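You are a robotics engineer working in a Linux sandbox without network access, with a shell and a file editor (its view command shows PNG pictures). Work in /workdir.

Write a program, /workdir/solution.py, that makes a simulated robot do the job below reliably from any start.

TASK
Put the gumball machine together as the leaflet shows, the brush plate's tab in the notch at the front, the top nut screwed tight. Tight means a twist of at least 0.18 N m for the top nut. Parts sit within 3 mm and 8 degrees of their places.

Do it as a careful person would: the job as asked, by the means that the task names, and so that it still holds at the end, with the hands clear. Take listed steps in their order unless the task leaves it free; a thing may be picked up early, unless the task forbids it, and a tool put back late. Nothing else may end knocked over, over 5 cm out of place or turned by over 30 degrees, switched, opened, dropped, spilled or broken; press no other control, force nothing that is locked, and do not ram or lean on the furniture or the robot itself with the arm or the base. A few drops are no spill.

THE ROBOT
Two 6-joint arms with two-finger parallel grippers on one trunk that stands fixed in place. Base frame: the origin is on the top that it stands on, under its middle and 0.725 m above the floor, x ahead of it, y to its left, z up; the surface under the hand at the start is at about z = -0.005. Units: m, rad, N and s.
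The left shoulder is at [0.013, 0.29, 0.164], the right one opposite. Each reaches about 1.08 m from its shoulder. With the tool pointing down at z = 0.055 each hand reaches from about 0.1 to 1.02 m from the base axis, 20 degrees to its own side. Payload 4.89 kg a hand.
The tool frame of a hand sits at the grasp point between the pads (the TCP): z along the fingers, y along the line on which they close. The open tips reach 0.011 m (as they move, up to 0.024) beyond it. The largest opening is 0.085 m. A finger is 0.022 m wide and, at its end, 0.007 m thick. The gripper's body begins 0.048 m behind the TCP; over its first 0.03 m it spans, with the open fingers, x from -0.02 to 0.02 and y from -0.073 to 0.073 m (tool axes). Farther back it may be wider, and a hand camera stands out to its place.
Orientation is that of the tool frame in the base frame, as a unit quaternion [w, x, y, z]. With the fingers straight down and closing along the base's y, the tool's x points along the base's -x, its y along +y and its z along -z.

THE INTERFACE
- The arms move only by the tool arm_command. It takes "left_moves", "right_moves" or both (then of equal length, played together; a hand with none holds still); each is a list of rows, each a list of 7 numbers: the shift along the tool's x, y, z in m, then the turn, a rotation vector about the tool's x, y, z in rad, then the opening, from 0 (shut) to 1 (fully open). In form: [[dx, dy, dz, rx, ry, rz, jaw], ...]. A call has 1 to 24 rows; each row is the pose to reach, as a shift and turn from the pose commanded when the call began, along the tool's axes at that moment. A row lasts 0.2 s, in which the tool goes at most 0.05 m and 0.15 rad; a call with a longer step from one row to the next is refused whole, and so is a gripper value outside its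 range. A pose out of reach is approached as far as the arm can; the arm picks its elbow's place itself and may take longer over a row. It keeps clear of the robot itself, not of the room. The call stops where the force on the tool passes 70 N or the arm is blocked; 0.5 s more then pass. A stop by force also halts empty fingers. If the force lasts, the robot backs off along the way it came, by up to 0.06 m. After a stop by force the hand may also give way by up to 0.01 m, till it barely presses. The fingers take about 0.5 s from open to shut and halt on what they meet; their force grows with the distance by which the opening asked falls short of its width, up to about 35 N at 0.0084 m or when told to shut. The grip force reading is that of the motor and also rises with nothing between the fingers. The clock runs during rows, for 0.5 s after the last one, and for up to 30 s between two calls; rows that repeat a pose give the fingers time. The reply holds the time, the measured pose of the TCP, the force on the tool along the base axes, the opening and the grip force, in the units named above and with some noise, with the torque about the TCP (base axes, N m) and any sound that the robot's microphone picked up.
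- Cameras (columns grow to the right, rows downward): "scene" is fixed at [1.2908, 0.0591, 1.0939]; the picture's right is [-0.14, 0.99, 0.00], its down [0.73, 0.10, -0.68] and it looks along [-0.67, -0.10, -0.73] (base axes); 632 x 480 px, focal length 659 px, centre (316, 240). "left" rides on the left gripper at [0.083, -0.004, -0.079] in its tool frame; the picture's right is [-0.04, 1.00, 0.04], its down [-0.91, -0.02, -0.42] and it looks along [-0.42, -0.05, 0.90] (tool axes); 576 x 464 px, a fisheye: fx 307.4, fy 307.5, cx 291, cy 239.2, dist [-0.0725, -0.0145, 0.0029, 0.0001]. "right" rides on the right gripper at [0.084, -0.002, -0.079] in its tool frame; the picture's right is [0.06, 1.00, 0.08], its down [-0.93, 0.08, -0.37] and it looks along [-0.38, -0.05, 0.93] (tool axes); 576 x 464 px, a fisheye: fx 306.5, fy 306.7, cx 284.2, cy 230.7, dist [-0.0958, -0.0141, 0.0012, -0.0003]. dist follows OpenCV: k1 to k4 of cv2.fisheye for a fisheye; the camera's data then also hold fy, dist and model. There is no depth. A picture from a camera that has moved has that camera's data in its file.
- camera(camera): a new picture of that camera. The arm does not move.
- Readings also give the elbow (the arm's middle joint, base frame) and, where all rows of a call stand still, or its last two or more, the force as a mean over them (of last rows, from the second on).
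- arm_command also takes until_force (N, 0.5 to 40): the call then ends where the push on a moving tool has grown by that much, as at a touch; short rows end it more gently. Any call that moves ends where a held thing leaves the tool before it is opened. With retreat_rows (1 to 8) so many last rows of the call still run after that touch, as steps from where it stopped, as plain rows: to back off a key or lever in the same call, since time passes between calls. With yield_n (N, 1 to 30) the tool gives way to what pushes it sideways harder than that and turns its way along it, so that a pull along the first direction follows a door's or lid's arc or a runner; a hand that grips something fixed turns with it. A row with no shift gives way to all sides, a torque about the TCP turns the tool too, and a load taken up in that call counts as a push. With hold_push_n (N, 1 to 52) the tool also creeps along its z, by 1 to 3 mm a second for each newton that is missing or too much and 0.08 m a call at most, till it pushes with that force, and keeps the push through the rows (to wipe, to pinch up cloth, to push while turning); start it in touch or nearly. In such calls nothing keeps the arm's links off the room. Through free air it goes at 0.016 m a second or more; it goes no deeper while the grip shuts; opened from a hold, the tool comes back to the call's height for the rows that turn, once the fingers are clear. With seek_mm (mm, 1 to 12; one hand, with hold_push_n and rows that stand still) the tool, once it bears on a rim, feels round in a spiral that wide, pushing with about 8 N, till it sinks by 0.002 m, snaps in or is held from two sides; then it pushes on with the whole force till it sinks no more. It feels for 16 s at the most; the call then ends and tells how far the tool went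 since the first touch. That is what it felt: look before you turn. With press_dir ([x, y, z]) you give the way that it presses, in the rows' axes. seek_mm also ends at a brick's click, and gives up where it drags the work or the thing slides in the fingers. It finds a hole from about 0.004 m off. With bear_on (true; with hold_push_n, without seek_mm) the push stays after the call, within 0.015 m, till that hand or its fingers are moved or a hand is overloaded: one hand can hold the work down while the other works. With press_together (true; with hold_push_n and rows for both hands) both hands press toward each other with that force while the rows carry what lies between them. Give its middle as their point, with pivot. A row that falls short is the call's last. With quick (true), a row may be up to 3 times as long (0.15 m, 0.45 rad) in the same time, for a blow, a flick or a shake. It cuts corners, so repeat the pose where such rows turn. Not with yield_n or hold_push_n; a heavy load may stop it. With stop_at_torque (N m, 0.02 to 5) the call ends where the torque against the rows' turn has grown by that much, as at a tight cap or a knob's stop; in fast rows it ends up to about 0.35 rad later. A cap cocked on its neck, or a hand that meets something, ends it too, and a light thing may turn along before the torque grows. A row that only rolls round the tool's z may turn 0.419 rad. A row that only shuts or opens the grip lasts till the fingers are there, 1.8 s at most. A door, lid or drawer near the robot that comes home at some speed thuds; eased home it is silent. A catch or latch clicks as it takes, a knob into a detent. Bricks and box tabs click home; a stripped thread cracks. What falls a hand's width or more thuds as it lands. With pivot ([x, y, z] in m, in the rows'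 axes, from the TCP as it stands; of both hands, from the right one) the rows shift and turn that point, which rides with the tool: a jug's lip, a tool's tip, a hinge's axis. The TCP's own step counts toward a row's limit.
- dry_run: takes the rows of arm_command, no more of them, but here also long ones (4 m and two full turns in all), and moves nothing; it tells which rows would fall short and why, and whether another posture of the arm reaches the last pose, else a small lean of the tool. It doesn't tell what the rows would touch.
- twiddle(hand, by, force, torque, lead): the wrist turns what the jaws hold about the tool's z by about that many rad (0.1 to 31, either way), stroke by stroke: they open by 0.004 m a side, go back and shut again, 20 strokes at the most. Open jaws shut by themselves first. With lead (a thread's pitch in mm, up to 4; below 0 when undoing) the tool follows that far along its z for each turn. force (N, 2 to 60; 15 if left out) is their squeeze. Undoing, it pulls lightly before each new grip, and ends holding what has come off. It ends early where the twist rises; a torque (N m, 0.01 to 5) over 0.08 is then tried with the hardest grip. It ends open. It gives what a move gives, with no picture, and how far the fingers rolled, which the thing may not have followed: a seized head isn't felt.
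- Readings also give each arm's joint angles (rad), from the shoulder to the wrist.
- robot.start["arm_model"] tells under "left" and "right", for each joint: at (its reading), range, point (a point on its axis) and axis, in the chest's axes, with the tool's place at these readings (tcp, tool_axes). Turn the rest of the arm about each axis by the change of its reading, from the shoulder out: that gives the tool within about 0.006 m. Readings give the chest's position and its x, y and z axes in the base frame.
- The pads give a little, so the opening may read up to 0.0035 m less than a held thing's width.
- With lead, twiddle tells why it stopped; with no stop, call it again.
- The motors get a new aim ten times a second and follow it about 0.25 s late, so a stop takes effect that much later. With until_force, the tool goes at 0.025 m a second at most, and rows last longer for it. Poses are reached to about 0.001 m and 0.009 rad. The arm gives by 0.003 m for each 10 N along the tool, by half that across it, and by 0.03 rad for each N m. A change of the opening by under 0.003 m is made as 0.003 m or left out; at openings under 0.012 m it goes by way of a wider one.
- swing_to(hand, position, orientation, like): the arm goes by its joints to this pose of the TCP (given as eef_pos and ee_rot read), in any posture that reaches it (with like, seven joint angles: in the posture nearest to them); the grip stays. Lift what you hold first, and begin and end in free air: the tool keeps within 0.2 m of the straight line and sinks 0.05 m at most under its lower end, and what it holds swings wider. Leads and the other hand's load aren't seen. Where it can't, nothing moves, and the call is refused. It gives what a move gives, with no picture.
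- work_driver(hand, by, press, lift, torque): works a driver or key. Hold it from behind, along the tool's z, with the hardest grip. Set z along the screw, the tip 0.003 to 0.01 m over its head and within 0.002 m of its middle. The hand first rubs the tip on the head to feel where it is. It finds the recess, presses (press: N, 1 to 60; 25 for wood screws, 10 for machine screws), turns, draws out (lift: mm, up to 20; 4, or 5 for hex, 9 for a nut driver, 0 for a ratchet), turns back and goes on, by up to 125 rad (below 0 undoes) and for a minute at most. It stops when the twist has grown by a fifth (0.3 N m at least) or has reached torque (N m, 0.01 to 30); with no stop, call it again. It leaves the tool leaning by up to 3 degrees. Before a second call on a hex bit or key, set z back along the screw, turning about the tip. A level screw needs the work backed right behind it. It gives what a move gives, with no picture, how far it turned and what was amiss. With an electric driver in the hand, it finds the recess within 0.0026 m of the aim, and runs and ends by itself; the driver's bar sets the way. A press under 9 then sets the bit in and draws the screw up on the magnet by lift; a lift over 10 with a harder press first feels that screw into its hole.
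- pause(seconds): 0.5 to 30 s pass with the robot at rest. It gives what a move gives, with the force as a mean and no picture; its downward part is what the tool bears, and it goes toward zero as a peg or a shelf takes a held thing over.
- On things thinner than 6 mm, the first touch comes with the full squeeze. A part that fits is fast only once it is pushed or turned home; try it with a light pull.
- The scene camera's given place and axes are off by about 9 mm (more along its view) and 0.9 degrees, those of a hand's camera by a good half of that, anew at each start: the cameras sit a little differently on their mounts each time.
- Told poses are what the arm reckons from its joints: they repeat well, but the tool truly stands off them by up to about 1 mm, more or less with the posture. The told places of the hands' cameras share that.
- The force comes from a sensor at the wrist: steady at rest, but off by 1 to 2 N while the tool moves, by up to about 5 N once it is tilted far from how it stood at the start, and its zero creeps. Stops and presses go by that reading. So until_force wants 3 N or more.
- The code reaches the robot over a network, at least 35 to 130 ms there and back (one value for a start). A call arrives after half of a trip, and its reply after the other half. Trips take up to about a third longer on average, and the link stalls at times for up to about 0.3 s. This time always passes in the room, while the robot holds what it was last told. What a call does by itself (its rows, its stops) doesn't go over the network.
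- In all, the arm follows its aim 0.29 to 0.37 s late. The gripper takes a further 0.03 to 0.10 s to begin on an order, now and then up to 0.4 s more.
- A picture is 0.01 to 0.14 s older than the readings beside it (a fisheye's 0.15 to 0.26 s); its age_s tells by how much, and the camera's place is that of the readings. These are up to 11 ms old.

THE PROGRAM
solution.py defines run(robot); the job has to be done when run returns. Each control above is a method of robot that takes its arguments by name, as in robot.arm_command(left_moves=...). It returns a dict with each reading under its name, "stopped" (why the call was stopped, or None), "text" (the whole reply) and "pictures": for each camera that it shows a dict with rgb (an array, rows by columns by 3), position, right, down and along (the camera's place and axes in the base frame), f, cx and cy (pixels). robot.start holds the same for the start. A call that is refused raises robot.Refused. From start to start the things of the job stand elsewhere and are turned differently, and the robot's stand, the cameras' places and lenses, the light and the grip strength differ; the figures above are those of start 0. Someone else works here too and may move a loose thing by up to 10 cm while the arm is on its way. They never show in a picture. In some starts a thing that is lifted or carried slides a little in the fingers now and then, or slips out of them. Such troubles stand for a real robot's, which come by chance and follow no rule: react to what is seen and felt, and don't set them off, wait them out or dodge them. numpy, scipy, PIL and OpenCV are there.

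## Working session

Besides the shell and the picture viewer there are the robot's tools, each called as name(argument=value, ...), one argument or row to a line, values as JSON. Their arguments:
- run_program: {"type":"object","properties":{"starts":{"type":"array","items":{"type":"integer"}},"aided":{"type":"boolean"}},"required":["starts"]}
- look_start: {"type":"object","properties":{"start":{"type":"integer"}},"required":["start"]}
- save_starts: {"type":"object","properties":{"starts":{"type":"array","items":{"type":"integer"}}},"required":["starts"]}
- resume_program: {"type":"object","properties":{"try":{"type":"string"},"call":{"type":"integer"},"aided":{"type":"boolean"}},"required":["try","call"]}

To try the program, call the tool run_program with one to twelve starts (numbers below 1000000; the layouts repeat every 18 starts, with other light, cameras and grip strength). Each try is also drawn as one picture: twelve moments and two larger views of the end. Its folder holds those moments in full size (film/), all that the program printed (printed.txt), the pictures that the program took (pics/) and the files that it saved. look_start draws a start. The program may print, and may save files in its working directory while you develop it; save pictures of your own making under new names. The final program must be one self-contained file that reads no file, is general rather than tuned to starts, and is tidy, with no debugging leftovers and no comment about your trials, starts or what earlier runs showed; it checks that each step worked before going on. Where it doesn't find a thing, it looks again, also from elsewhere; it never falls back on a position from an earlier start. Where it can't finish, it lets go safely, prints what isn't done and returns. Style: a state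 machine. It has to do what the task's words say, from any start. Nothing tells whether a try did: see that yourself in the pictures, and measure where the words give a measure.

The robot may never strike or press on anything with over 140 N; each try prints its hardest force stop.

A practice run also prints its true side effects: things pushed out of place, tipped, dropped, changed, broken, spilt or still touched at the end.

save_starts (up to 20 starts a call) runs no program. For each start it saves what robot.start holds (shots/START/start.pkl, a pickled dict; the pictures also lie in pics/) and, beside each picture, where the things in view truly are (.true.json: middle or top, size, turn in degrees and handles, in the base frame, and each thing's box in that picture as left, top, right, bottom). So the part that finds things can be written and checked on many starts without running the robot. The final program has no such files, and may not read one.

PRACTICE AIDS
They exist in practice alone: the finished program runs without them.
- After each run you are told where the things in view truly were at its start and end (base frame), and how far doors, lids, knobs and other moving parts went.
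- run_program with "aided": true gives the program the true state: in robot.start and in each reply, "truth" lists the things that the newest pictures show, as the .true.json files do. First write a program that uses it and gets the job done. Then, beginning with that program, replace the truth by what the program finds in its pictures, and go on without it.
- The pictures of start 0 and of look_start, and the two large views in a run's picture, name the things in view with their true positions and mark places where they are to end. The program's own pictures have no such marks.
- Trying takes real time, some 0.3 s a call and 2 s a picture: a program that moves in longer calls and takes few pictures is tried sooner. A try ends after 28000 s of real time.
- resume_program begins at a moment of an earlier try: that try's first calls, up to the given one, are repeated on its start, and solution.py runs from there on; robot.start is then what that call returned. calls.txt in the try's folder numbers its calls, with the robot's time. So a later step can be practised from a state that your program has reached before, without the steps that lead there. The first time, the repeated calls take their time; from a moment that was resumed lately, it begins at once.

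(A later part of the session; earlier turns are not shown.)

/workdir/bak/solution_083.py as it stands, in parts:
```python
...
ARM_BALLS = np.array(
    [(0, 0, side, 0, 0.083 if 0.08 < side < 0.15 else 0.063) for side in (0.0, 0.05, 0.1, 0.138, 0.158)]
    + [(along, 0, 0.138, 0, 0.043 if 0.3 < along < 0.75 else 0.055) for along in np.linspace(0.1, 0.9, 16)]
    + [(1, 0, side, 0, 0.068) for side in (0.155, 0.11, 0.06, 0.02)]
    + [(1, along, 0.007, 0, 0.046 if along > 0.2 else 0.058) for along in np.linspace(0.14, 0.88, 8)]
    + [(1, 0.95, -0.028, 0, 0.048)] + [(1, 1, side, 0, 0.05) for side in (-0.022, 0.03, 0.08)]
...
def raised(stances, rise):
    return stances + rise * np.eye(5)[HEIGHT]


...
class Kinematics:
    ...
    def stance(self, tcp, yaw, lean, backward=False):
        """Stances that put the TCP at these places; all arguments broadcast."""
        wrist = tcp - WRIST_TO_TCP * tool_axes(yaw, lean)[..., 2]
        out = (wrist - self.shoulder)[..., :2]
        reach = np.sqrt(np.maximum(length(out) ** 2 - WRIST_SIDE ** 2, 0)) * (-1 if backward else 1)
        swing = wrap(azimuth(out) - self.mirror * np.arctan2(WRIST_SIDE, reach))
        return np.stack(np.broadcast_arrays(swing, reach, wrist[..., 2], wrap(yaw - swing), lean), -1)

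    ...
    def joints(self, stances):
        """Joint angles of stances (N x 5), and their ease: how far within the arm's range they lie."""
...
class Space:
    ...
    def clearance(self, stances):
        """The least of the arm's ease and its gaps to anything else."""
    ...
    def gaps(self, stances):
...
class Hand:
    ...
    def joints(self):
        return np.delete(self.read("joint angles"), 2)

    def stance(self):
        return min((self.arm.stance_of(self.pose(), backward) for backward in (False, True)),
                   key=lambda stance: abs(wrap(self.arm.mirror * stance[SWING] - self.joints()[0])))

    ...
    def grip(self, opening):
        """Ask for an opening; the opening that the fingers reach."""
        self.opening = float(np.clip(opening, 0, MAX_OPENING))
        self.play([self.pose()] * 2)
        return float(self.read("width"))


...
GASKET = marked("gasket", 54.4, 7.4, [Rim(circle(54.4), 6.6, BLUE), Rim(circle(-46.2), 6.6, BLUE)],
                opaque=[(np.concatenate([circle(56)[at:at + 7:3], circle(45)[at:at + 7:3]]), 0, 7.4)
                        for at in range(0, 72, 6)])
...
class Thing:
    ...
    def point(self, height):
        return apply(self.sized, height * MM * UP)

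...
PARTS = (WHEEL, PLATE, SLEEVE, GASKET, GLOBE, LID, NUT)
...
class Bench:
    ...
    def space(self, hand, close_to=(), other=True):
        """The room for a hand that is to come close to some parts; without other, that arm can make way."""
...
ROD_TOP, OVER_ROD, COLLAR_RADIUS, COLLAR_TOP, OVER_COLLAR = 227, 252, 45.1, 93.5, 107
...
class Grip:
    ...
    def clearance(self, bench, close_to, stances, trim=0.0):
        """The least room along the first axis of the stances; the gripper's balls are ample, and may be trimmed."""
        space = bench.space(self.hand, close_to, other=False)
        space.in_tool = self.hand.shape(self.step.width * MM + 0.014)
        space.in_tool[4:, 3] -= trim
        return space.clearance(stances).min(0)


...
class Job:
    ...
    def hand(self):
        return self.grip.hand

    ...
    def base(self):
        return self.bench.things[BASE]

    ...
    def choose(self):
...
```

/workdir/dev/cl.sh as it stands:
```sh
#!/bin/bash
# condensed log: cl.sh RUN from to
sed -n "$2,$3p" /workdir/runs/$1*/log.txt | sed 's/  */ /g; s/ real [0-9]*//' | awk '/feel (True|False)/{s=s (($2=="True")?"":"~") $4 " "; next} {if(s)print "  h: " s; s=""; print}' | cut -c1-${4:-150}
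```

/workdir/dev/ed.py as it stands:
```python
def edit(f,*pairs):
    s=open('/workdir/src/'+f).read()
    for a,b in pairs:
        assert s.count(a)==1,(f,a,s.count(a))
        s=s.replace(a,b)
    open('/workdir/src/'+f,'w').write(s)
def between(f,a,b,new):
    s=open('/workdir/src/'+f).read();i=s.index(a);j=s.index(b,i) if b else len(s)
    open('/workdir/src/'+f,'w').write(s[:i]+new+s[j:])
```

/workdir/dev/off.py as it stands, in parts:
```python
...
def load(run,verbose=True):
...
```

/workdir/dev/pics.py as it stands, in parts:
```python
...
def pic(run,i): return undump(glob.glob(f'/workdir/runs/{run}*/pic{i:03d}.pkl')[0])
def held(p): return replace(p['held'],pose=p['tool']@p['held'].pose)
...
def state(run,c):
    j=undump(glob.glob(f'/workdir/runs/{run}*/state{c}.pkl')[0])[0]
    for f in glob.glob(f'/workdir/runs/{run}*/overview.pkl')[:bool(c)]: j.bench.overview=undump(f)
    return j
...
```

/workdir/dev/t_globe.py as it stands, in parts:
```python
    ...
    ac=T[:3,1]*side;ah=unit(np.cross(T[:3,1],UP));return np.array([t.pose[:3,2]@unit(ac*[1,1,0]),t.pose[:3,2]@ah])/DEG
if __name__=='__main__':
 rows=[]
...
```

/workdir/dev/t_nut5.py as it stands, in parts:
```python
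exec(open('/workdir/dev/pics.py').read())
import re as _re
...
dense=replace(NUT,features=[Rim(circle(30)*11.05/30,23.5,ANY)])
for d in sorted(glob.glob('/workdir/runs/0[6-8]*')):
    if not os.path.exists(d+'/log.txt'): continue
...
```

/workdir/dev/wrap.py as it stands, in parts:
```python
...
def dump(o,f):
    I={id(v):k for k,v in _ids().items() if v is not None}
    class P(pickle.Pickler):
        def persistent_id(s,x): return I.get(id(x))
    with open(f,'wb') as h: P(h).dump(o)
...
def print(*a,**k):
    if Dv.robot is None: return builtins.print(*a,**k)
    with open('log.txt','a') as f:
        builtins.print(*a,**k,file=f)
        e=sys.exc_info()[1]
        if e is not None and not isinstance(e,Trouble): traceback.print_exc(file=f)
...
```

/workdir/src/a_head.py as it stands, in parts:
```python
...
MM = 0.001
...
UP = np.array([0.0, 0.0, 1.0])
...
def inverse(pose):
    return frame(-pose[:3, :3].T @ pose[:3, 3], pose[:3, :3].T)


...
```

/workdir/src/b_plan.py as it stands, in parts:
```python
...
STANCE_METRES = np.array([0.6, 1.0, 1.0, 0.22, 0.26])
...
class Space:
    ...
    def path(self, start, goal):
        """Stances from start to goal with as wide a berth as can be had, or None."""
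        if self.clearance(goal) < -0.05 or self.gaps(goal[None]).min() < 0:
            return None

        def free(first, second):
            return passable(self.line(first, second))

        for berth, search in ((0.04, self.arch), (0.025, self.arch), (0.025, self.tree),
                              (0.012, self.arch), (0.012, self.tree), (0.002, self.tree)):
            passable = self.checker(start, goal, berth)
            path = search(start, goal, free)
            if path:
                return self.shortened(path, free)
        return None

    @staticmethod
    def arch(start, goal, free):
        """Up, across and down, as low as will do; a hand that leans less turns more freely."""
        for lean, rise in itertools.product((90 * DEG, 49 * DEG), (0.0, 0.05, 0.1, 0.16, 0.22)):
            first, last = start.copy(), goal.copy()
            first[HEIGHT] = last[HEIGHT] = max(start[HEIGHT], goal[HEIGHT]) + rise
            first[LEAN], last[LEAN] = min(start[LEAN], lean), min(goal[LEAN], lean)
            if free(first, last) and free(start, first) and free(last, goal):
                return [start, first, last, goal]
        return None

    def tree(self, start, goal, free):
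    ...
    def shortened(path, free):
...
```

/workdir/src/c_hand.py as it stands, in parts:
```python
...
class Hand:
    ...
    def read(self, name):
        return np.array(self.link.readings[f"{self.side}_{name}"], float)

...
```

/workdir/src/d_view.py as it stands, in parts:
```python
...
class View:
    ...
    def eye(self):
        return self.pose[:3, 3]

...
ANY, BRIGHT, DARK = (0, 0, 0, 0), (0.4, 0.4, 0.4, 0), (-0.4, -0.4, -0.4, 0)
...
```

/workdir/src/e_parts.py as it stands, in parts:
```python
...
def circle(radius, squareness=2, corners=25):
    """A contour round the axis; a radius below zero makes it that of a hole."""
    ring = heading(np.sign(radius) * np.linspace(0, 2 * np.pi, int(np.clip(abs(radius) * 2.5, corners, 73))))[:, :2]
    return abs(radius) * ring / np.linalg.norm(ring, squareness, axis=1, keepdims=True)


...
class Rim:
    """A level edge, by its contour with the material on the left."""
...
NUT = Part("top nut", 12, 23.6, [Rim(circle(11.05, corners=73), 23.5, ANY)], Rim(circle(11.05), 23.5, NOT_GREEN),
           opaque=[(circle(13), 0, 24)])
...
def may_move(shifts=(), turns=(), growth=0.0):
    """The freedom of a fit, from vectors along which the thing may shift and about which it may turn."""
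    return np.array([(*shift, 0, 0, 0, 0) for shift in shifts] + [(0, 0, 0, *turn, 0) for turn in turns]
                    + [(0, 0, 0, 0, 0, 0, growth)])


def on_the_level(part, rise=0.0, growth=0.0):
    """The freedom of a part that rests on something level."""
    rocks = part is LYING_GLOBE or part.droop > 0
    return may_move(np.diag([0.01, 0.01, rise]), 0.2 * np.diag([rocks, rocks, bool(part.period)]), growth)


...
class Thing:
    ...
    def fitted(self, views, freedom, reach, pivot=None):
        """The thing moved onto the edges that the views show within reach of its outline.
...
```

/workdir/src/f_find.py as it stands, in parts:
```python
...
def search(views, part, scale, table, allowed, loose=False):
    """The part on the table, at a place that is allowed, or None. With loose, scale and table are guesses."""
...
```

```bash
cd /workdir && cat > dev/t_force2.py <<'E'
import re,glob,sys,numpy as np
from scipy.spatial.transform import Rotation
np.set_printoptions(suppress=True,linewidth=170,precision=1,floatmode='fixed')
for f in sorted(glob.glob('/workdir/runs/%s*/log.txt'%(sys.argv[1] if sys.argv[1:] else '0[6-9]'))):
    t=open(f).read();R=None
    for m in re.finditer(r'\[call (\d+)[^\n]*\] 6 LOWER\n(.*?)\n\[call (\d+)',t,re.S):
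        F=re.findall(r'feel (\w+) h (\S+)',m[2]);T=[i for i,x in enumerate(F) if x[0]=='True']
        side=re.findall(r'grip (left|right)',t[:m.start()]);lid=re.findall(r'feel True h (\S+)[^\n]*\n[^\n]*5 RELEASE',t)
        te=re.search(r'true-est \[(.*?)\]',m[2]);tl=re.findall(r'fit lid[^\n]*seen (?:1.[1-9]|2)[^\n]*true-est \[(.*?)\]',t[:m.start()])
        if not(side and T and lid and te and tl): continue
        side=side[-1]
        if R is None: R={int(b.split()[0]):b for b in open(f.replace('log.txt','replies.txt')).read().split('--- ')[1:]}
        g=lambda c,k:np.array(eval(re.search(side+'_'+k+r'[^:\n]*: (\[.*?\])',R[c])[1]))
        C=[c for c in range(int(m[1])+1,int(m[3])+1) if 'until_force' in R[c].split('\n')[0]][-len(F):]
        A=Rotation.from_quat(np.roll(g(C[0],'ee_rot'),-1)).as_matrix()
        te=np.array(te[1].split(),float);tl=np.array(tl[-1].split(),float)
        print(f[14:17],f[23:26],'n%2d'%len(T),'first',F[T[0]][1],'last',F[T[-1]][1],'lid',lid[-1],'fix',((g(C[-1]-1,'eef_pos')-g(C[0]-1,'eef_pos'))@A)[:2]*1e3,'nut',(te@A)[:2],te[2],'lid',(tl@A)[:2],tl[2])
E
python dev/t_force2.py | sed 's/  */ /g; s/\[ /[/g' | sort -k3,4 | awk '{print}' | sort -t n -k2 -n
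```

```text
063 302 n 1 first 222.6 last 222.6 lid 186.2 fix [0.0 0.0] nut [0.9 0.5] -1.0 lid [0.9 0.5] -1.0
063 303 n 1 first 223.4 last 223.4 lid 186.1 fix [0.0 0.0] nut [-2.0 0.0] -1.0 lid [0.0 1.0] -0.0
063 313 n 1 first 223.7 last 223.7 lid 185.7 fix [0.0 0.0] nut [0.0 0.0] -1.0 lid [0.0 0.0] -1.0
064 402 n 1 first 222.1 last 222.1 lid 185.6 fix [0.0 0.0] nut [1.0 0.1] 2.0 lid [1.1 -0.9] 1.0
064 403 n 1 first 224.2 last 224.2 lid 185.0 fix [0.0 0.0] nut [1.0 0.1] -1.0 lid [-0.1 1.0] -1.0
064 407 n 1 first 222.3 last 222.3 lid 185.7 fix [0.0 0.0] nut [2.0 0.3] -0.0 lid [1.0 0.1] -1.0
064 411 n 1 first 224.3 last 224.3 lid 186.0 fix [0.0 0.0] nut [-1.0 -0.0] -1.0 lid [0.0 0.0] 0.0
064 412 n 1 first 221.4 last 221.4 lid 186.3 fix [0.0 0.0] nut [0.8 -0.6] -1.0 lid [-0.6 -0.8] -2.0
066 500 n 1 first 221.9 last 221.9 lid 185.8 fix [0.0 0.0] nut [0.9 0.5] -0.0 lid [0.0 0.0] -1.0
066 501 n 1 first 223.4 last 223.4 lid 186.1 fix [0.0 0.0] nut [-0.0 -0.0] -1.0 lid [0.5 -0.9] -1.0
066 503 n 1 first 223.0 last 223.0 lid 185.3 fix [0.0 0.0] nut [0.1 1.0] -0.0 lid [0.1 1.0] 1.0
066 505 n 1 first 222.3 last 222.3 lid 185.9 fix [0.0 0.0] nut [0.0 0.0] 0.0 lid [0.0 0.0] 0.0
066 507 n 1 first 223.6 last 223.6 lid 185.9 fix [0.0 0.0] nut [0.4 0.9] 0.0 lid [0.0 0.0] -0.0
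066 509 n 1 first 221.7 last 221.7 lid 185.8 fix [0.0 0.0] nut [0.9 0.5] -1.0 lid [0.0 -0.0] -2.0
066 510 n 1 first 222.9 last 222.9 lid 186.2 fix [0.0 0.0] nut [-1.0 -0.1] -2.0 lid [1.0 0.1] -2.0
076 615 n 1 first 223.5 last 223.5 lid 186.0 fix [0.0 0.0] nut [1.8 -0.8] 0.0 lid [-0.4 -0.9] -2.0
076 620 n 1 first 223.4 last 223.4 lid 186.6 fix [0.0 0.0] nut [-0.7 0.8] 4.0 lid [-2.2 0.5] 2.0
076 621 n 1 first 223.0 last 223.0 lid 185.9 fix [0.0 0.0] nut [1.1 0.9] -0.0 lid [-1.0 0.1] -1.0
080 698 n 1 first 222.1 last 222.1 lid 185.9 fix [0.0 0.0] nut [0.0 0.0] -0.0 lid [0.0 0.0] -0.0
080 699 n 1 first 222.3 last 222.3 lid 185.8 fix [0.0 0.0] nut [0.9 0.5] 2.0 lid [0.9 0.5] 2.0
080 701 n 1 first 222.2 last 222.2 lid 185.7 fix [0.0 0.0] nut [0.0 0.0] 1.0 lid [0.0 0.0] 1.0
080 702 n 1 first 223.6 last 223.6 lid 186.8 fix [0.0 0.0] nut [-1.3 0.6] -3.0 lid [0.9 0.4] -2.0
080 703 n 1 first 221.6 last 221.6 lid 185.9 fix [0.0 0.0] nut [0.0 0.0] 0.0 lid [0.5 -0.9] 0.0
080 705 n 1 first 223.4 last 223.4 lid 185.8 fix [0.0 0.0] nut [0.9 -0.4] -0.0 lid [0.4 0.9] -1.0
080 706 n 1 first 221.1 last 221.1 lid 185.0 fix [0.0 0.0] nut [1.0 -0.0] 2.0 lid [-0.0 -0.0] 1.0
082 708 n 1 first 222.7 last 222.7 lid 186.3 fix [0.0 0.0] nut [0.0 0.0] -0.0 lid [0.0 0.0] 0.0
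082 712 n 1 first 222.0 last 222.0 lid 185.3 fix [0.0 0.0] nut [1.0 0.3] 1.0 lid [0.7 1.2] 1.0
082 714 n 1 first 224.1 last 224.1 lid 184.9 fix [0.0 0.0] nut [1.3 0.5] -1.0 lid [1.7 1.5] -0.0
082 715 n 1 first 223.4 last 223.4 lid 185.8 fix [0.0 0.0] nut [0.9 0.5] -1.0 lid [0.4 1.4] -1.0
082 716 n 1 first 221.8 last 221.8 lid 185.7 fix [0.0 0.0] nut [0.9 0.5] -1.0 lid [0.5 -0.9] -1.0
066 504 n 2 first 224.8 last 222.1 lid 186.2 fix [-0.1 0.6] nut [0.0 0.0] 0.0 lid [-0.9 -0.4] 0.0
076 613 n 2 first 226.2 last 224.2 lid 185.7 fix [0.1 -0.4] nut [0.1 -1.0] -1.0 lid [0.9 1.1] -0.0
076 638 n 2 first 225.5 last 221.8 lid 184.6 fix [-0.1 -0.8] nut [2.8 0.4] 0.0 lid [1.4 0.2] 0.0
078 656 n 2 first 225.5 last 222.3 lid 186.2 fix [-0.2 -0.8] nut [0.0 0.0] -0.0 lid [0.8 -0.6] 1.0
080 697 n 2 first 224.6 last 223.4 lid 185.8 fix [-0.8 -0.7] nut [2.2 0.1] 2.0 lid [-0.5 0.9] 1.0
082 696 n 2 first 226.0 last 222.1 lid 185.2 fix [-0.1 0.1] nut [1.4 0.4] 1.0 lid [-0.9 0.5] 1.0
082 707 n 2 first 224.7 last 223.2 lid 186.6 fix [-0.2 0.9] nut [-1.4 0.4] -1.0 lid [-0.5 0.9] -1.0
082 709 n 2 first 225.0 last 223.9 lid 185.4 fix [0.4 0.0] nut [2.0 0.2] -1.0 lid [-0.0 -0.0] -1.0
082 710 n 2 first 225.8 last 222.6 lid 186.0 fix [-1.3 -0.7] nut [1.2 1.6] -1.0 lid [0.8 -0.6] 0.0
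082 711 n 2 first 226.5 last 223.5 lid 186.2 fix [-0.6 -1.1] nut [0.8 0.6] -1.0 lid [0.8 0.6] -1.0
082 713 n 2 first 226.0 last 223.5 lid 186.1 fix [-0.6 0.2] nut [1.1 -0.9] 0.0 lid [1.0 0.1] 0.0
064 408 n 4 first 225.4 last 221.4 lid 185.6 fix [-0.0 -0.1] nut [2.2 0.1] 0.0 lid [0.0 0.0] -0.0
064 410 n 4 first 227.1 last 223.1 lid 186.6 fix [0.5 -0.7] nut [-1.4 0.4] -1.0 lid [0.0 0.0] 0.0
066 502 n 4 first 225.2 last 221.1 lid 185.4 fix [-0.5 -0.3] nut [1.4 0.2] 2.0 lid [0.0 0.0] -0.0
080 700 n 4 first 225.1 last 220.0 lid 185.0 fix [-1.2 0.6] nut [2.2 -0.4] -0.0 lid [0.8 -0.6] -1.0
084 735 n 4 first 226.1 last 224.0 lid 185.0 fix [-1.1 -0.8] nut [3.0 0.4] 2.0 lid [-1.0 -0.1] -1.0
063 310 n 5 first 226.7 last 222.2 lid 185.5 fix [0.5 -0.9] nut [-2.0 -0.0] -1.0 lid [0.0 0.0] -0.0
064 405 n 5 first 228.3 last 225.1 lid 186.4 fix [1.7 0.5] nut [-2.0 -0.7] -4.0 lid [0.2 1.0] -2.0
064 409 n 5 first 227.2 last 224.2 lid 186.4 fix [0.8 -1.2] nut [-0.5 0.9] -2.0 lid [0.9 0.5] -1.0
066 506 n 6 first 227.2 last 223.7 lid 185.7 fix [0.0 0.9] nut [-1.0 0.0] -1.0 lid [1.0 -0.0] 1.0
084 735 n 8 first 225.3 last 223.7 lid 185.0 fix [-1.2 -0.4] nut [3.1 0.6] 3.0 lid [0.9 0.5] -1.0
080 692 n 9 first 225.4 last 223.9 lid 185.5 fix [-2.7 -0.6] nut [2.9 0.4] 3.0 lid [1.4 0.2] 1.0
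064 401 n11 first 228.1 last 223.9 lid 186.8 fix [1.3 0.9] nut [-3.4 1.2] -3.0 lid [0.0 0.0] -0.0
066 511 n11 first 226.5 last 224.1 lid 185.7 fix [-0.5 1.4] nut [0.9 -0.2] -1.0 lid [0.2 1.0] -1.0
082 717 n13 first 225.3 last 221.8 lid 187.8 fix [2.0 -1.8] nut [-0.9 0.4] 0.0 lid [0.9 -0.4] 1.0
084 728 n20 first 225.4 last 223.8 lid 184.9 fix [-2.0 0.3] nut [2.0 1.0] 1.0 lid [-0.2 1.4] -0.0
064 401 n23 first 227.0 last 221.7 lid 186.8 fix [3.0 0.8] nut [-1.9 0.9] -1.0 lid [0.2 1.4] -0.0
066 504 n23 first 229.8 last 225.6 lid 186.2 fix [2.5 -0.4] nut [-2.1 0.1] -3.0 lid [-0.0 0.0] 1.0
084 736 n27 first 231.8 last 226.5 lid 186.1 fix [2.3 0.7] nut [-4.2 -0.5] -6.0 lid [0.8 -0.6] -2.0
078 620 n28 first 228.8 last 223.5 lid 186.1 fix [2.4 -0.4] nut [-5.8 -0.1] -1.0 lid [-3.2 0.6] 2.0
078 638 n28 first 230.2 last 225.1 lid 184.4 fix [2.1 -0.1] nut [-1.3 -0.2] -3.0 lid [0.6 0.8] 0.0
076 612 n29 first 225.2 last 223.3 lid 185.0 fix [-2.4 -0.9] nut [4.5 -0.4] 2.0 lid [1.3 -0.6] -0.0
064 403 n32 first 224.4 last 225.0 lid 185.0 fix [0.7 -2.2] nut [-1.2 0.2] -2.0 lid [0.1 0.9] -1.0
064 403 n32 first 225.8 last 227.6 lid 185.0 fix [-0.2 -3.6] nut [-0.8 1.2] -1.0 lid [-1.1 0.2] -1.0
084 735 n32 first 225.9 last 225.7 lid 185.0 fix [-1.9 -3.1] nut [2.7 -0.7] 2.0 lid [0.0 0.0] -0.0
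```

```bash
cd /workdir && for r in 084_start736 084_start735 078_start620 078_start638 076_start612 080_start692; do echo == $r; dev/cl.sh $r 1 700 135 | awk '/\] 6 CHOOSE/{f=1} /\] 6 (SCREW|RETRY)/{exit} f' | grep -v -E '^\[call|route|find|seen 0.00|  h:|fit lid.*seen 0' | sed 's/top nut/N/; s/agree //; s/true-est/TE/; s/turn \[[^]]*\]//; s/yaw 0.0//; s/seen//' | tail -11; done
```

```text
== 084_start736
 grip right (0, -11) 0 yaws 60 412 room 29 
 fit lid pic 93 0.68  2.00 shift [-1.3 0.2 0.3]  TE [-0. -1. -2.] tall -0
 fit N pic 94 1.00  1.00 shift [-0.8 0.3 0. ]  TE [ 0. -0. -1.] tall -0
 fit N pic 95 0.93  1.00 shift [-0.1 0.4 0. ]  TE [ 0. -1. -1.] tall -0
 fit N pic 96 0.71  0.83 shift [-0.3 0.6 0. ]  TE [-0. -1. -1.] tall -0
 hold pic 97 0.68 free 0.72 slide [-0.6 0. -0. ]  TE [-1. -2. -1.] tall -0
 SLID pic 98 0.80 free 0.82 slide [ 5.6 -0.1 -5.4]  TE [ 3. 3. -6.] tall -0
 hold pic 99 0.68 free 0.84 slide [0.3 0. 0. ]  TE [ 3. 3. -7.] tall -0
 hold pic 100 0.73 free 0.85 slide [-0.4 0. 0. ]  TE [ 3. 3. -6.] tall +1
== 084_start735
 hold pic 100 0.59 free 0.66 slide [-0.2 0.2 -0. ]  TE [-1. 0. 3.] tall +1
 grip left (0, -11) 0 yaws 345 390 room 23 
 fit lid pic 103 0.82  2.00 shift [-1. 0.2 2.2]  TE [ 0. 0. -0.] tall -0
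 fit N pic 104 0.90  1.00 shift [-0.1 -0.2 0. ]  TE [-1. 0. 3.] tall -0
 fit N pic 105 0.64  1.00 shift [ 1.4 -0.4 0. ]  TE [-2. 1. 3.] tall -0
 fit N pic 106 0.55  0.74 shift [ 1.1 -0.2 0. ]  TE [-3. 1. 3.] tall -0
 hold pic 107 0.65 free 0.74 slide [ 0.3 0. -0. ]  TE [-3. 1. 2.] tall -0
 hold pic 108 0.50 free 0.70 slide [-0. 0.1 -0.1]  TE [-3. -1. 3.] tall -0
 hold pic 109 0.56 free 0.69 slide [-0.3 0.2 0. ]  TE [-2. -2. 3.] tall +1
 hold pic 110 0.47 free 0.66 slide [ 0.1 -0.1 0. ]  TE [-2. -2. 2.] tall +1
LOWER: the N does not go down to its seat
== 078_start620
 grip left (0, -11) 0 yaws 352 420 room 9 
 fit lid pic 104 0.82  1.95 shift [ 1.9 -1.3 -0.8]  TE [1. 3. 2.] tall +0
 fit N pic 105 0.76  1.00 shift [-4. 0.9 0. ]  TE [ 4. 0. -1.] tall -0
 fit N pic 106 0.70  1.00 shift [-0.9 0.2 0. ]  TE [ 5. -0. -1.] tall -0
 fit N pic 107 0.50  0.77 shift [-0.3 -0.1 0. ]  TE [ 5. -0. -1.] tall -0
 hold pic 108 0.50 free 0.67 slide [ 0.4 -0.1 -0. ]  TE [ 5. 0. -1.] tall -0
 SLID pic 109 0.66 free 0.85 slide [ 3. -0.1 -0.3]  TE [ 2. 5. -1.] tall +1
 hold pic 110 0.74 free 0.86 slide [-0.2 -0.2 0. ]  TE [ 2. 5. -1.] tall +1
 hold pic 111 0.56 free 0.78 slide [ 0.3 0.4 -0. ]  TE [ 3. 5. -1.] tall +2
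== 078_start638
 grip left (0, -11) 0 yaws 352 412 room 12 
 fit lid pic 115 0.79  2.00 shift [1.1 1.7 1. ]  TE [-1. -0. 0.] tall -0
 fit N pic 116 0.73  1.00 shift [ 2.5 -0.6 0. ]  TE [-2. 1. 2.] tall -0
 fit N pic 117 0.67  1.00 shift [ 1.4 -0.1 0. ]  TE [-3. 1. 2.] tall -0
 fit N pic 118 0.34  0.81 shift [ 1.4 -0.2 0. ]  TE [-5. 1. 2.] tall -0
 hold pic 119 0.51 free 0.61 slide [ 0.4 -0.2 0. ]  TE [-4. 1. 2.] tall +1
 hold pic 120 0.57 free 0.68 slide [-0.3 -0.2 0. ]  TE [-3. -3. 2.] tall -0
 hold pic 121 0.61 free 0.79 slide [ 0.5 -0. -0. ]  TE [-3. -3. 2.] tall -0
 SLID pic 122 0.72 free 0.72 slide [ 5.5 -0. -5.2]  TE [ 1. 1. -3.] tall -0
== 076_start612
 hold pic 106 0.66 free 0.62 slide [-0.1 0.1 -0.1]  TE [-0. -0. 2.] tall +1
 hold pic 107 0.73 free 0.84 slide [-0.1 -0.6 -0.1]  TE [-0. 1. 1.] tall +1
 grip left (0, -11) 0 yaws -83 -68 room 38 
 fit lid pic 110 0.84  2.00 shift [0.1 0.4 1.8]  TE [-1. 1. -0.] tall -1
 fit N pic 111 0.77  1.00 shift [-0. -1.3 0. ]  TE [-1. 2. 2.] tall -0
 fit N pic 112 0.54  1.00 shift [-0.3 -1.2 0. ]  TE [-0. 3. 2.] tall -0
 fit N pic 113 0.71  0.81 shift [ 0.3 -0.1 0. ]  TE [-1. 3. 2.] tall -0
 hold pic 114 0.55 free 0.71 slide [-0.2 -0.2 -0. ]  TE [-0. 3. 2.] tall -0
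 SLID pic 115 0.59 free 0.89 slide [-1.2 -0.3 0.6]  TE [-2. 4. 3.] tall -0
 hold pic 116 0.60 free 0.76 slide [0.3 0.2 0. ]  TE [-1. 4. 2.] tall +2
 hold pic 117 0.55 free 0.82 slide [ 0. -0. 0.2]  TE [-2. 4. 2.] tall +1
== 080_start692
 grip left (0, -11) 0 yaws 352 412 room 13 
 fit lid pic 93 0.75  1.98 shift [0.4 0.2 0.3]  TE [-1. -1. 1.] tall +0
 fit N pic 94 0.82  1.00 shift [ 0.3 -0.4 0. ]  TE [-0. 1. 0.] tall -0
 fit N pic 95 0.53  1.00 shift [0.4 0.3 0. ]  TE [-1. 0. 0.] tall -0
 fit N pic 96 0.45  0.77 shift [ 0.8 -0.9 0. ]  TE [-2. -1. 0.] tall -0
 hold pic 97 0.43 free 0.72 slide [ 0.2 -0.1 0.2]  TE [-1. -0. 1.] tall -0
 SLID pic 98 0.57 free 0.78 slide [-1.7 0.1 0.9]  TE [-2. -3. 2.] tall +1
 hold pic 99 0.40 free 0.55 slide [ 0.2 -0.1 0. ]  TE [-2. -3. 2.] tall +2
 hold pic 100 0.46 free 0.64 slide [-0.5 -0.1 -0. ]  TE [-2. -2. 3.] tall +1
```

```bash
cd /workdir && cat > dev/t_nut6.py <<'E'
exec(open('/workdir/dev/pics.py').read())
import re as _re
def nut(r): return replace(NUT,features=[Rim(circle(r,corners=73),23.5,ANY)])
cases=[]
for d in sorted(glob.glob('/workdir/runs/0[6-8]*')):
    if not os.path.exists(d+'/log.txt'): continue
    t=open(d+'/log.txt').read();r=os.path.basename(d)
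    for m in _re.finditer(r'6 SIGHT\n.*fit lid.*true-est \[(.*?)\].*\n.*6 APPROACH\n.*fit top nut pic (\d+).*true-est \[(.*?)\].*\n((?:.*fit top nut.*\n)?).*6 GRASP\n.*fit top nut pic (\d+)',t):
        I=list(range(int(m[2]),int(m[5])+1));P=[pic(r,i) for i in I]
        if P[-1]['grip']['hold'][0]: continue
        tn=(P[1]['things'].get(NUT) or held(P[1])).position+np.array(m[3].split(),float)*MM
        A=pic(r,I[0]-1)['tool'][:3,:3];le=np.array(m[1].split(),float)@A
        H=[]
        for i in range(I[-1]+1,I[-1]+5):
            try: q=pic(r,i)
            except IndexError: break
            if not q['held']: break
            H.append(q)
        cases.append((r,P,tn,le,H))
print(len(cases))
def blurred(v,s):
    v=copy.copy(v);v.smooth=cv2.GaussianBlur(v.rgb.astype(np.float32),(0,0),s);return v
if __name__=='__main__':
  for rad,bl in ((11.05,.8),(11.4,.8),(11.7,.8),(11.05,1.6),(11.4,1.6),(11.7,1.6)):
    E=[];S=[]
    for r,P,tn,le,H in cases:
        V=[p['view'] for p in P];V[-1]=blurred(V[-1],bl);A=P[-1]['tool'][:3,:3];t0=replace(P[0]['things'][NUT],part=nut(rad));lv=on_the_level(NUT)
        a=t0.fitted(V[:1],lv,0.007);b=a.fitted(V[-2:-1],lv,0.007).fitted(V[-1:],lv,0.005)
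        c=b.fitted(V,on_the_level(NUT,0.002),0.004)
        e=a.fitted(V[-1:],may_move([0.01*UP,0.01*A[:,1]]),0.005)
        E.append([((tn-x.position)@A)[0]*1e3-le[0] for x in(a,b,c,e)]+[a.agreement,b.agreement,c.agreement])
        for q in H:
            w=replace(b,pose=q['tool']@inverse(P[-1]['tool'])@b.pose);f=w.fitted([blurred(q['view'],bl)],lv,0.001);S.append([*((f.position-w.position)@q['tool'][:3,:3])[:2]*1e3,f.agreement])
    E=np.array(E);S=np.array(S)
    print(rad,bl,'mean',E.mean(0).round(2),'sd',E.std(0)[:4].round(2),'max',np.abs(E).max(0)[:4].round(1),'| hold drift 50/90%',np.percentile(np.abs(S[:,:2]),[50,90],axis=0).ravel().round(2),'agree 5/50',np.percentile(S[:,2],[5,50]).round(2))
E
python dev/t_nut6.py
```

```text
51
11.05 0.8 mean [-0.33  0.21 -0.65 -0.33  0.9   0.7   0.78] sd [1.01 1.85 0.88 1.01] max [2.8 4.8 2.9 2.9] | hold drift 50/90% [0.21 0.2  0.72 0.62] agree 5/50 [0.43 0.66]
11.4 0.8 mean [-0.37 -0.09 -0.19 -0.37  0.9   0.63  0.76] sd [1.   1.94 0.93 1.  ] max [2.7 5.3 2.6 2.7] | hold drift 50/90% [0.31 0.26 0.78 0.69] agree 5/50 [0.38 0.61]
11.7 0.8 mean [-0.34 -0.49  0.22 -0.34  0.79  0.56  0.69] sd [1.   1.87 0.87 1.  ] max [2.5 5.5 2.  2.5] | hold drift 50/90% [0.31 0.27 0.92 0.72] agree 5/50 [0.35 0.54]
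11.05 1.6 mean [-0.33  0.13 -0.63 -0.33  0.9   0.69  0.77] sd [1.01 1.92 0.89 1.01] max [2.8 5.  2.7 2.9] | hold drift 50/90% [0.26 0.22 0.8  0.63] agree 5/50 [0.35 0.65]
11.4 1.6 mean [-0.37 -0.22 -0.16 -0.37  0.9   0.61  0.75] sd [1.   1.93 0.92 1.  ] max [2.7 5.3 2.6 2.7] | hold drift 50/90% [0.36 0.26 0.79 0.71] agree 5/50 [0.29 0.6 ]
11.7 1.6 mean [-0.34 -0.54  0.21 -0.34  0.79  0.57  0.7 ] sd [1.   1.82 0.89 1.  ] max [2.5 5.5 2.  2.5] | hold drift 50/90% [0.38 0.26 1.1  0.87] agree 5/50 [0.27 0.55]
```

```bash
cd /workdir && grep -n "4 CHOOSE\|4 SIGHT" runs/084_start728/log.txt; cat > solution.py <<'E'
import pickle
def run(robot):
    r=robot.pause(seconds=0.5)
    pickle.dump({k:v for k,v in r.items() if k!='pictures'},open('end.pkl','wb'))
    print(r['text'])
E
```

```text
118:[call 228 t 464 real 578] 4 CHOOSE
120:[call 228 t 464 real 578] 4 SIGHT
```

resume_program(
  try="083_start728",
  call=268,
)

```text
start 728: the program ran to its end; ended at 521 s after 1 calls; force stops 0; side effects: none; picture: runs/085_start728/film.png
truly, at the start (base frame, m): candy wheel middle [0.16, 0.651, 0.004], turned -121.0 degrees; brush plate middle [0.198, 0.315, -0.001], turned -176.0 degrees; rod sleeve middle [0.257, 0.852, 0.031], turned -130.0 degrees; gasket middle [0.159, 0.846, -0.006], turned -106.0 degrees; globe middle [0.158, 0.148, 0.049], turned -172.0 degrees; gumball machine lid middle [0.34, 0.686, 0.006], turned 154.0 degrees; top nut middle [0.342, 0.241, 0.002], turned 68.0 degrees; thumb nut middle [0.404, -0.049, 0.004], turned 157.0 degrees; thumb nut middle [0.415, -0.099, 0.004], turned -180.0 degrees; thumb nut middle [0.406, -0.164, 0.004], turned 179.0 degrees; leaflet middle [0.593, -0.246, 0.122], turned -91.0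 degrees; scrap tray middle [0.241, -0.058, 0.004], turned -83.0 degrees; clamp plate middle [0.404, -0.273, -0.002], turned -91.0 degrees; leaflet middle [0.568, 0.791, 0.122], turned -104.0 degrees
truly, at the end (base frame, m): candy wheel middle [0.264, 0.474, 0.077], turned -109.0 degrees; brush plate middle [0.25, 0.479, 0.083], turned -112.0 degrees; rod sleeve middle [0.264, 0.474, 0.133], turned -145.0 degrees; gasket middle [0.265, 0.474, 0.067], turned -114.0 degrees; globe middle [0.158, 0.148, 0.049], turned -172.0 degrees; gumball machine lid middle [0.34, 0.686, 0.006], turned 154.0 degrees; top nut middle [0.342, 0.241, 0.002], turned 68.0 degrees; gumball machine base middle [0.259, 0.477, 0.107], turned -112.0 degrees
time: 520.6
left_eef_pos: [0.1711, 0.5307, 0.2709]
left_ee_rot: [0.038, 0.947, 0.298, -0.113]
left_force: [0.3, -0.3, -0.4]
left_mean force: [0.2, -0.07, -0.16]
left_moment: [0.03, 0.06, -0.03]
left_width: 0.0852
left_grasp_force: 0.0
left_joint angles: [-1.421, -0.841, 0.0, 2.218, 1.206, 1.74, 2.346]
left_elbow: [0.02, 0.1061, 0.4469]
right_eef_pos: [-0.0441, -0.2035, 0.4199]
right_ee_rot: [0.0, 0.913, 0.408, -0.004]
right_force: [0.3, 0.7, -0.4]
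right_mean force: [0.32, 0.74, -0.19]
right_moment: [-0.1, 0.05, 0.0]
right_width: 0.0852
right_grasp_force: 0.1
right_joint angles: [1.421, -0.653, 0.0, 1.801, 1.145, 1.564, -2.564]
right_elbow: [0.0139, -0.6741, 0.502]
chest position: [0.0, 0.0, 0.1641]
chest axes: [[1.0, 0.0, 0.0], [0.0, 1.0, 0.0], [0.0, 0.0, 1.0]]
```

```bash
cd /workdir && cp bak/solution_083.py solution.py && cat > dev/t_stuck.py <<'E'
exec(open('/workdir/dev/pics.py').read())
j=state('084_start728',228);b=j.bench;h=b.hands[0]
print('was',h.stance(),b.space(h).clearance(h.stance()),j.state,[p.name for p in b.built])
b.link.readings=pickle.load(open('/workdir/runs/085_start728/end.pkl','rb'))
for built in (PARTS[:3],PARTS[:4]):
    b.built=list(built);sp=b.space(h);s=h.stance();g=sp.gaps(s[None])[0]
    print(len(built),s,'swings',sp.swings,'clear',sp.clearance(s),'ease',h.arm.joints(s[None])[1],'worst',np.argsort(g)[:5],np.sort(g)[:5],len(ARM_BALLS))
b.things.pop(GASKET,None);j.choose();above=j.grip.stance(j.base.point(OVER_ROD+15),j.grip.place_yaw,b.scale)
print(j.hand.side,above,sp.clearance(above));t=time.time();print(sp.path(s,above),time.time()-t)
for r in (0,.02,.04,.06,.1,.15): g=sp.gaps(raised(s,r)[None])[0];print(r,sp.clearance(raised(s,r)),np.argmin(g))
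E
python dev/t_stuck.py
```

```text
was [-0.2061  0.1918  0.505   2.2134 -0.2357] 0.05339792546343913 State.NEXT ['candy wheel', 'brush plate', 'rod sleeve']
3 [ 1.4159  0.1662  0.506   2.336  -0.239 ] swings [np.float64(-4.134295637880315), np.float64(1.5205711385813132)] clear 0.025573138106415094 ease [0.1062] worst [ 3 57 55 53 24] [0.0256 0.0337 0.0498 0.0558 0.0697] 41
4 [ 1.4159  0.1662  0.506   2.336  -0.239 ] swings [np.float64(-4.081935760320484), np.float64(1.4682112610214835)] clear -0.20553393283686044 ease [0.1062] worst [ 3  4  2  5 57] [-0.2055 -0.1634 -0.1057  0.0172  0.0337] 41
left [ 0.6001  0.3647  0.5775 -0.0765  0.733 ] 0.08762350780911425
None 4.056743383407593
0 -0.20553393283686044 3
0.02 -0.20553393283686044 3
0.04 -0.20553393283686044 3
0.06 -0.20553393283686044 3
0.1 -0.20553393283686044 3
0.15 -0.20553393283686044 3
```

```bash
cd /workdir && sed -n 1,22p src/h_grips.py && python - <<'E'
exec(open('dev/ed.py').read())
edit('b_plan.py',
('''                return self.shortened(path, free)
        return None
''','''                return self.shortened(path, free)
        *lead, outside = self.way_out(start)
        rest = lead and self.path(outside, goal)
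        return lead + rest if rest else None

    def way_out(self, start):
        """Small steps to more room from a stance in which the arm is hemmed in; only the start if there are none."""
        path, steps = [start], 0.02 * np.concatenate([np.zeros((1, 5)), np.eye(5), -np.eye(5)]) / STANCE_METRES
        while len(path) < 30:
            if self.clearance(path[-1]) > 0.02:
                return path
            path.append(max(path[-1] + steps, key=self.clearance))
        return [start]
'''))
E
python dev/t_stuck.py | cut -c1-900; grep -n "\.path(" src/*.py
```

```text
# ---------------------------------------------------------------------------------------------
# How each part is held, and where it goes (mm at scale 1)
# ---------------------------------------------------------------------------------------------

@dataclass
class Step:
    part: Part
    holds: tuple        # each a lean of the hand (degrees) and how far the pads' lower corner passes the axis
    width: float        # of what the pads close on
    aside: float        # of the grip from the part's axis: rings are taken by their wall
    low: float          # height of the pads' lower corner on the part
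    entry: float = 0    # height on the machine at which the part's foot meets its guide
    stop: float = 0     # height down to which the hand can bring it
    seat: float = 0     # height at which it ends
    push: float = 4     # N, with which it is slid down its guide
    slack: float = 0    # so far above its stop it is safe in its guide, and may be let go
    depth: float = 0    # how far the pads may pass its axis (of a ring, its wall) when it lies on its side
    spare: float = 16   # by so much the fingers open wider than width
    slant: float = 0    # degrees by which its upper face is turned over before it is let go

was [-0.2061  0.1918  0.505   2.2134 -0.2357] 0.05339792546343913 State.NEXT ['candy wheel', 'brush plate', 'rod sleeve']
3 [ 1.4159  0.1662  0.506   2.336  -0.239 ] swings [np.float64(-4.134295637880315), np.float64(1.5205711385813132)] clear 0.025573138106415094 ease [0.1062] worst [ 3 57 55 53 24] [0.0256 0.0337 0.0498 0.0558 0.0697] 41
4 [ 1.4159  0.1662  0.506   2.336  -0.239 ] swings [np.float64(-4.081935760320484), np.float64(1.4682112610214835)] clear -0.20553393283686044 ease [0.1062] worst [ 3  4  2  5 57] [-0.2055 -0.1634 -0.1057  0.0172  0.0337] 41
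left [ 0.6001  0.3647  0.5775 -0.0765  0.733 ] 0.08762350780911425
[array([ 1.4159,  0.1662,  0.506 ,  2.336 , -0.239 ]), array([ 1.3825,  0.1662,  0.506 ,  2.336 , -0.239 ]), array([ 1.3492,  0.1662,  0.506 ,  2.336 , -0.239 ]), array([ 1.3159,  0.1662,  0.506 ,  2.336 , -0.239 ]), array([ 1.2825,  0.1662,  0.506 ,  2.336 , -0.239 ]), array([ 1.2492,  0.1662,  0.506 ,  2.336 , -0.239 ]), array([ 1.2159,  0.1662,  0.506 ,  2.336 , -0.239 ]), array([ 1.1825,  0.1662,  0.506 ,  2.336 , -0.239 ]), array([ 1.1492,  0.1662,  0.506 ,  2.336 , -0.239 ]), array([ 1.1159,  0.1662,  0.506 ,  2.336 , -0.239 ]), array([ 1.0825,  0.1662,  0.506 ,  2.336 , -0.239 ]), array([ 1.0492,  0.1662,  0.506 ,  2.336 , -0.239 ]), array([ 1.0159,  0.1662,  0.506 ,  2.336 , -0.239 ]), array([ 0.9825,  0.1662,  0.506 ,  2.336 , -0.239 ]), array([0.6598, 0.3002, 0.582 , 0.7953, 0.2603]), array([ 0.6001,  0.3647,  0.5775, -0.0765,  0.733 ])] 4.382244825363159
0 -0.20553393283686044 3
0.02 -0.20553393283686044 3
0.04 -0.20553393283686044 3
0.06 -0.20553393283686044 3
0.1 -0.20553393283686044 3
0.15 -0.20553393283686044 3
src/b_plan.py:244:        rest = lead and self.path(outside, goal)
src/g_bench.py:53:        path = self.space(hand, close_to).path(hand.stance(), stance)
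src/g_bench.py:96:            path = space.path(parked[0], parked[best])
```

```bash
cd /workdir && cat > dev/t_nut7.py <<'E'
__name__='x'
import sys;sys.modules['x']=sys.modules['__main__']
exec(open('/workdir/dev/t_nut6.py').read())
for rad in (11.05,11.25,11.4):
    E=[];S=[]
    for r,P,tn,le,H in cases:
        V=[p['view'] for p in P];A=P[-1]['tool'][:3,:3];t0=replace(P[0]['things'][NUT],part=nut(rad));lv=on_the_level(NUT)
        a=t0.fitted(V[:1],lv,0.007).fitted(V[-2:-1],lv,0.007)
        c=a.fitted(V,on_the_level(NUT,0.002),0.004);d=c.fitted(V[-1:],lv,0.005)
        E.append([((tn-x.position)@A)[0]*1e3-le[0] for x in(c,d)]+[((tn-x.position)@A)[1]*1e3-le[1] for x in(c,d)]+[(tn-x.position)[2]*1e3 for x in(a,c)]+[d.agreement])
        for q in H:
            B=q['tool'][:3,:3];w=replace(d,pose=q['tool']@inverse(P[-1]['tool'])@d.pose);f=w.fitted([q['view']],may_move([0.0003*B[:,1],0.001*UP]),0.001);S.append([*((f.position-w.position)@B)[1:]*1e3,f.agreement])
    E=np.array(E);S=np.array(S)
    print(rad,'mean',E.mean(0).round(2),'sd',E.std(0).round(2),'max',np.abs(E).max(0).round(1),'| drift',np.percentile(np.abs(S[:,:2]),[50,90],axis=0).ravel().round(2),'agree 2/5/50',np.percentile(S[:,2],[2,5,50]).round(2))
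E
python dev/t_nut7.py
```

```text
51
11.05 mean [-0.67 -0.62  0.04  0.08  0.02 -0.8   0.7 ] sd [0.89 0.91 0.6  0.72 1.24 1.17 0.14] max [2.9 2.8 1.6 1.5 3.  3.2 1. ] | drift [0.18 0.25 0.46 0.72] agree 2/5/50 [0.16 0.45 0.68]
11.25 mean [-0.38 -0.27  0.02  0.14  0.02 -0.29  0.68] sd [0.95 1.01 0.62 0.73 1.24 1.22 0.14] max [2.7 2.7 1.7 1.7 3.  3.1 0.9] | drift [0.2  0.25 0.42 0.72] agree 2/5/50 [0.15 0.38 0.65]
11.4 mean [-0.2  -0.02  0.03  0.2   0.02  0.08  0.65] sd [0.91 1.04 0.65 0.76 1.24 1.21 0.14] max [2.6 2.7 1.8 1.8 3.  2.8 0.9] | drift [0.19 0.24 0.41 0.69] agree 2/5/50 [0.15 0.39 0.6 ]
```

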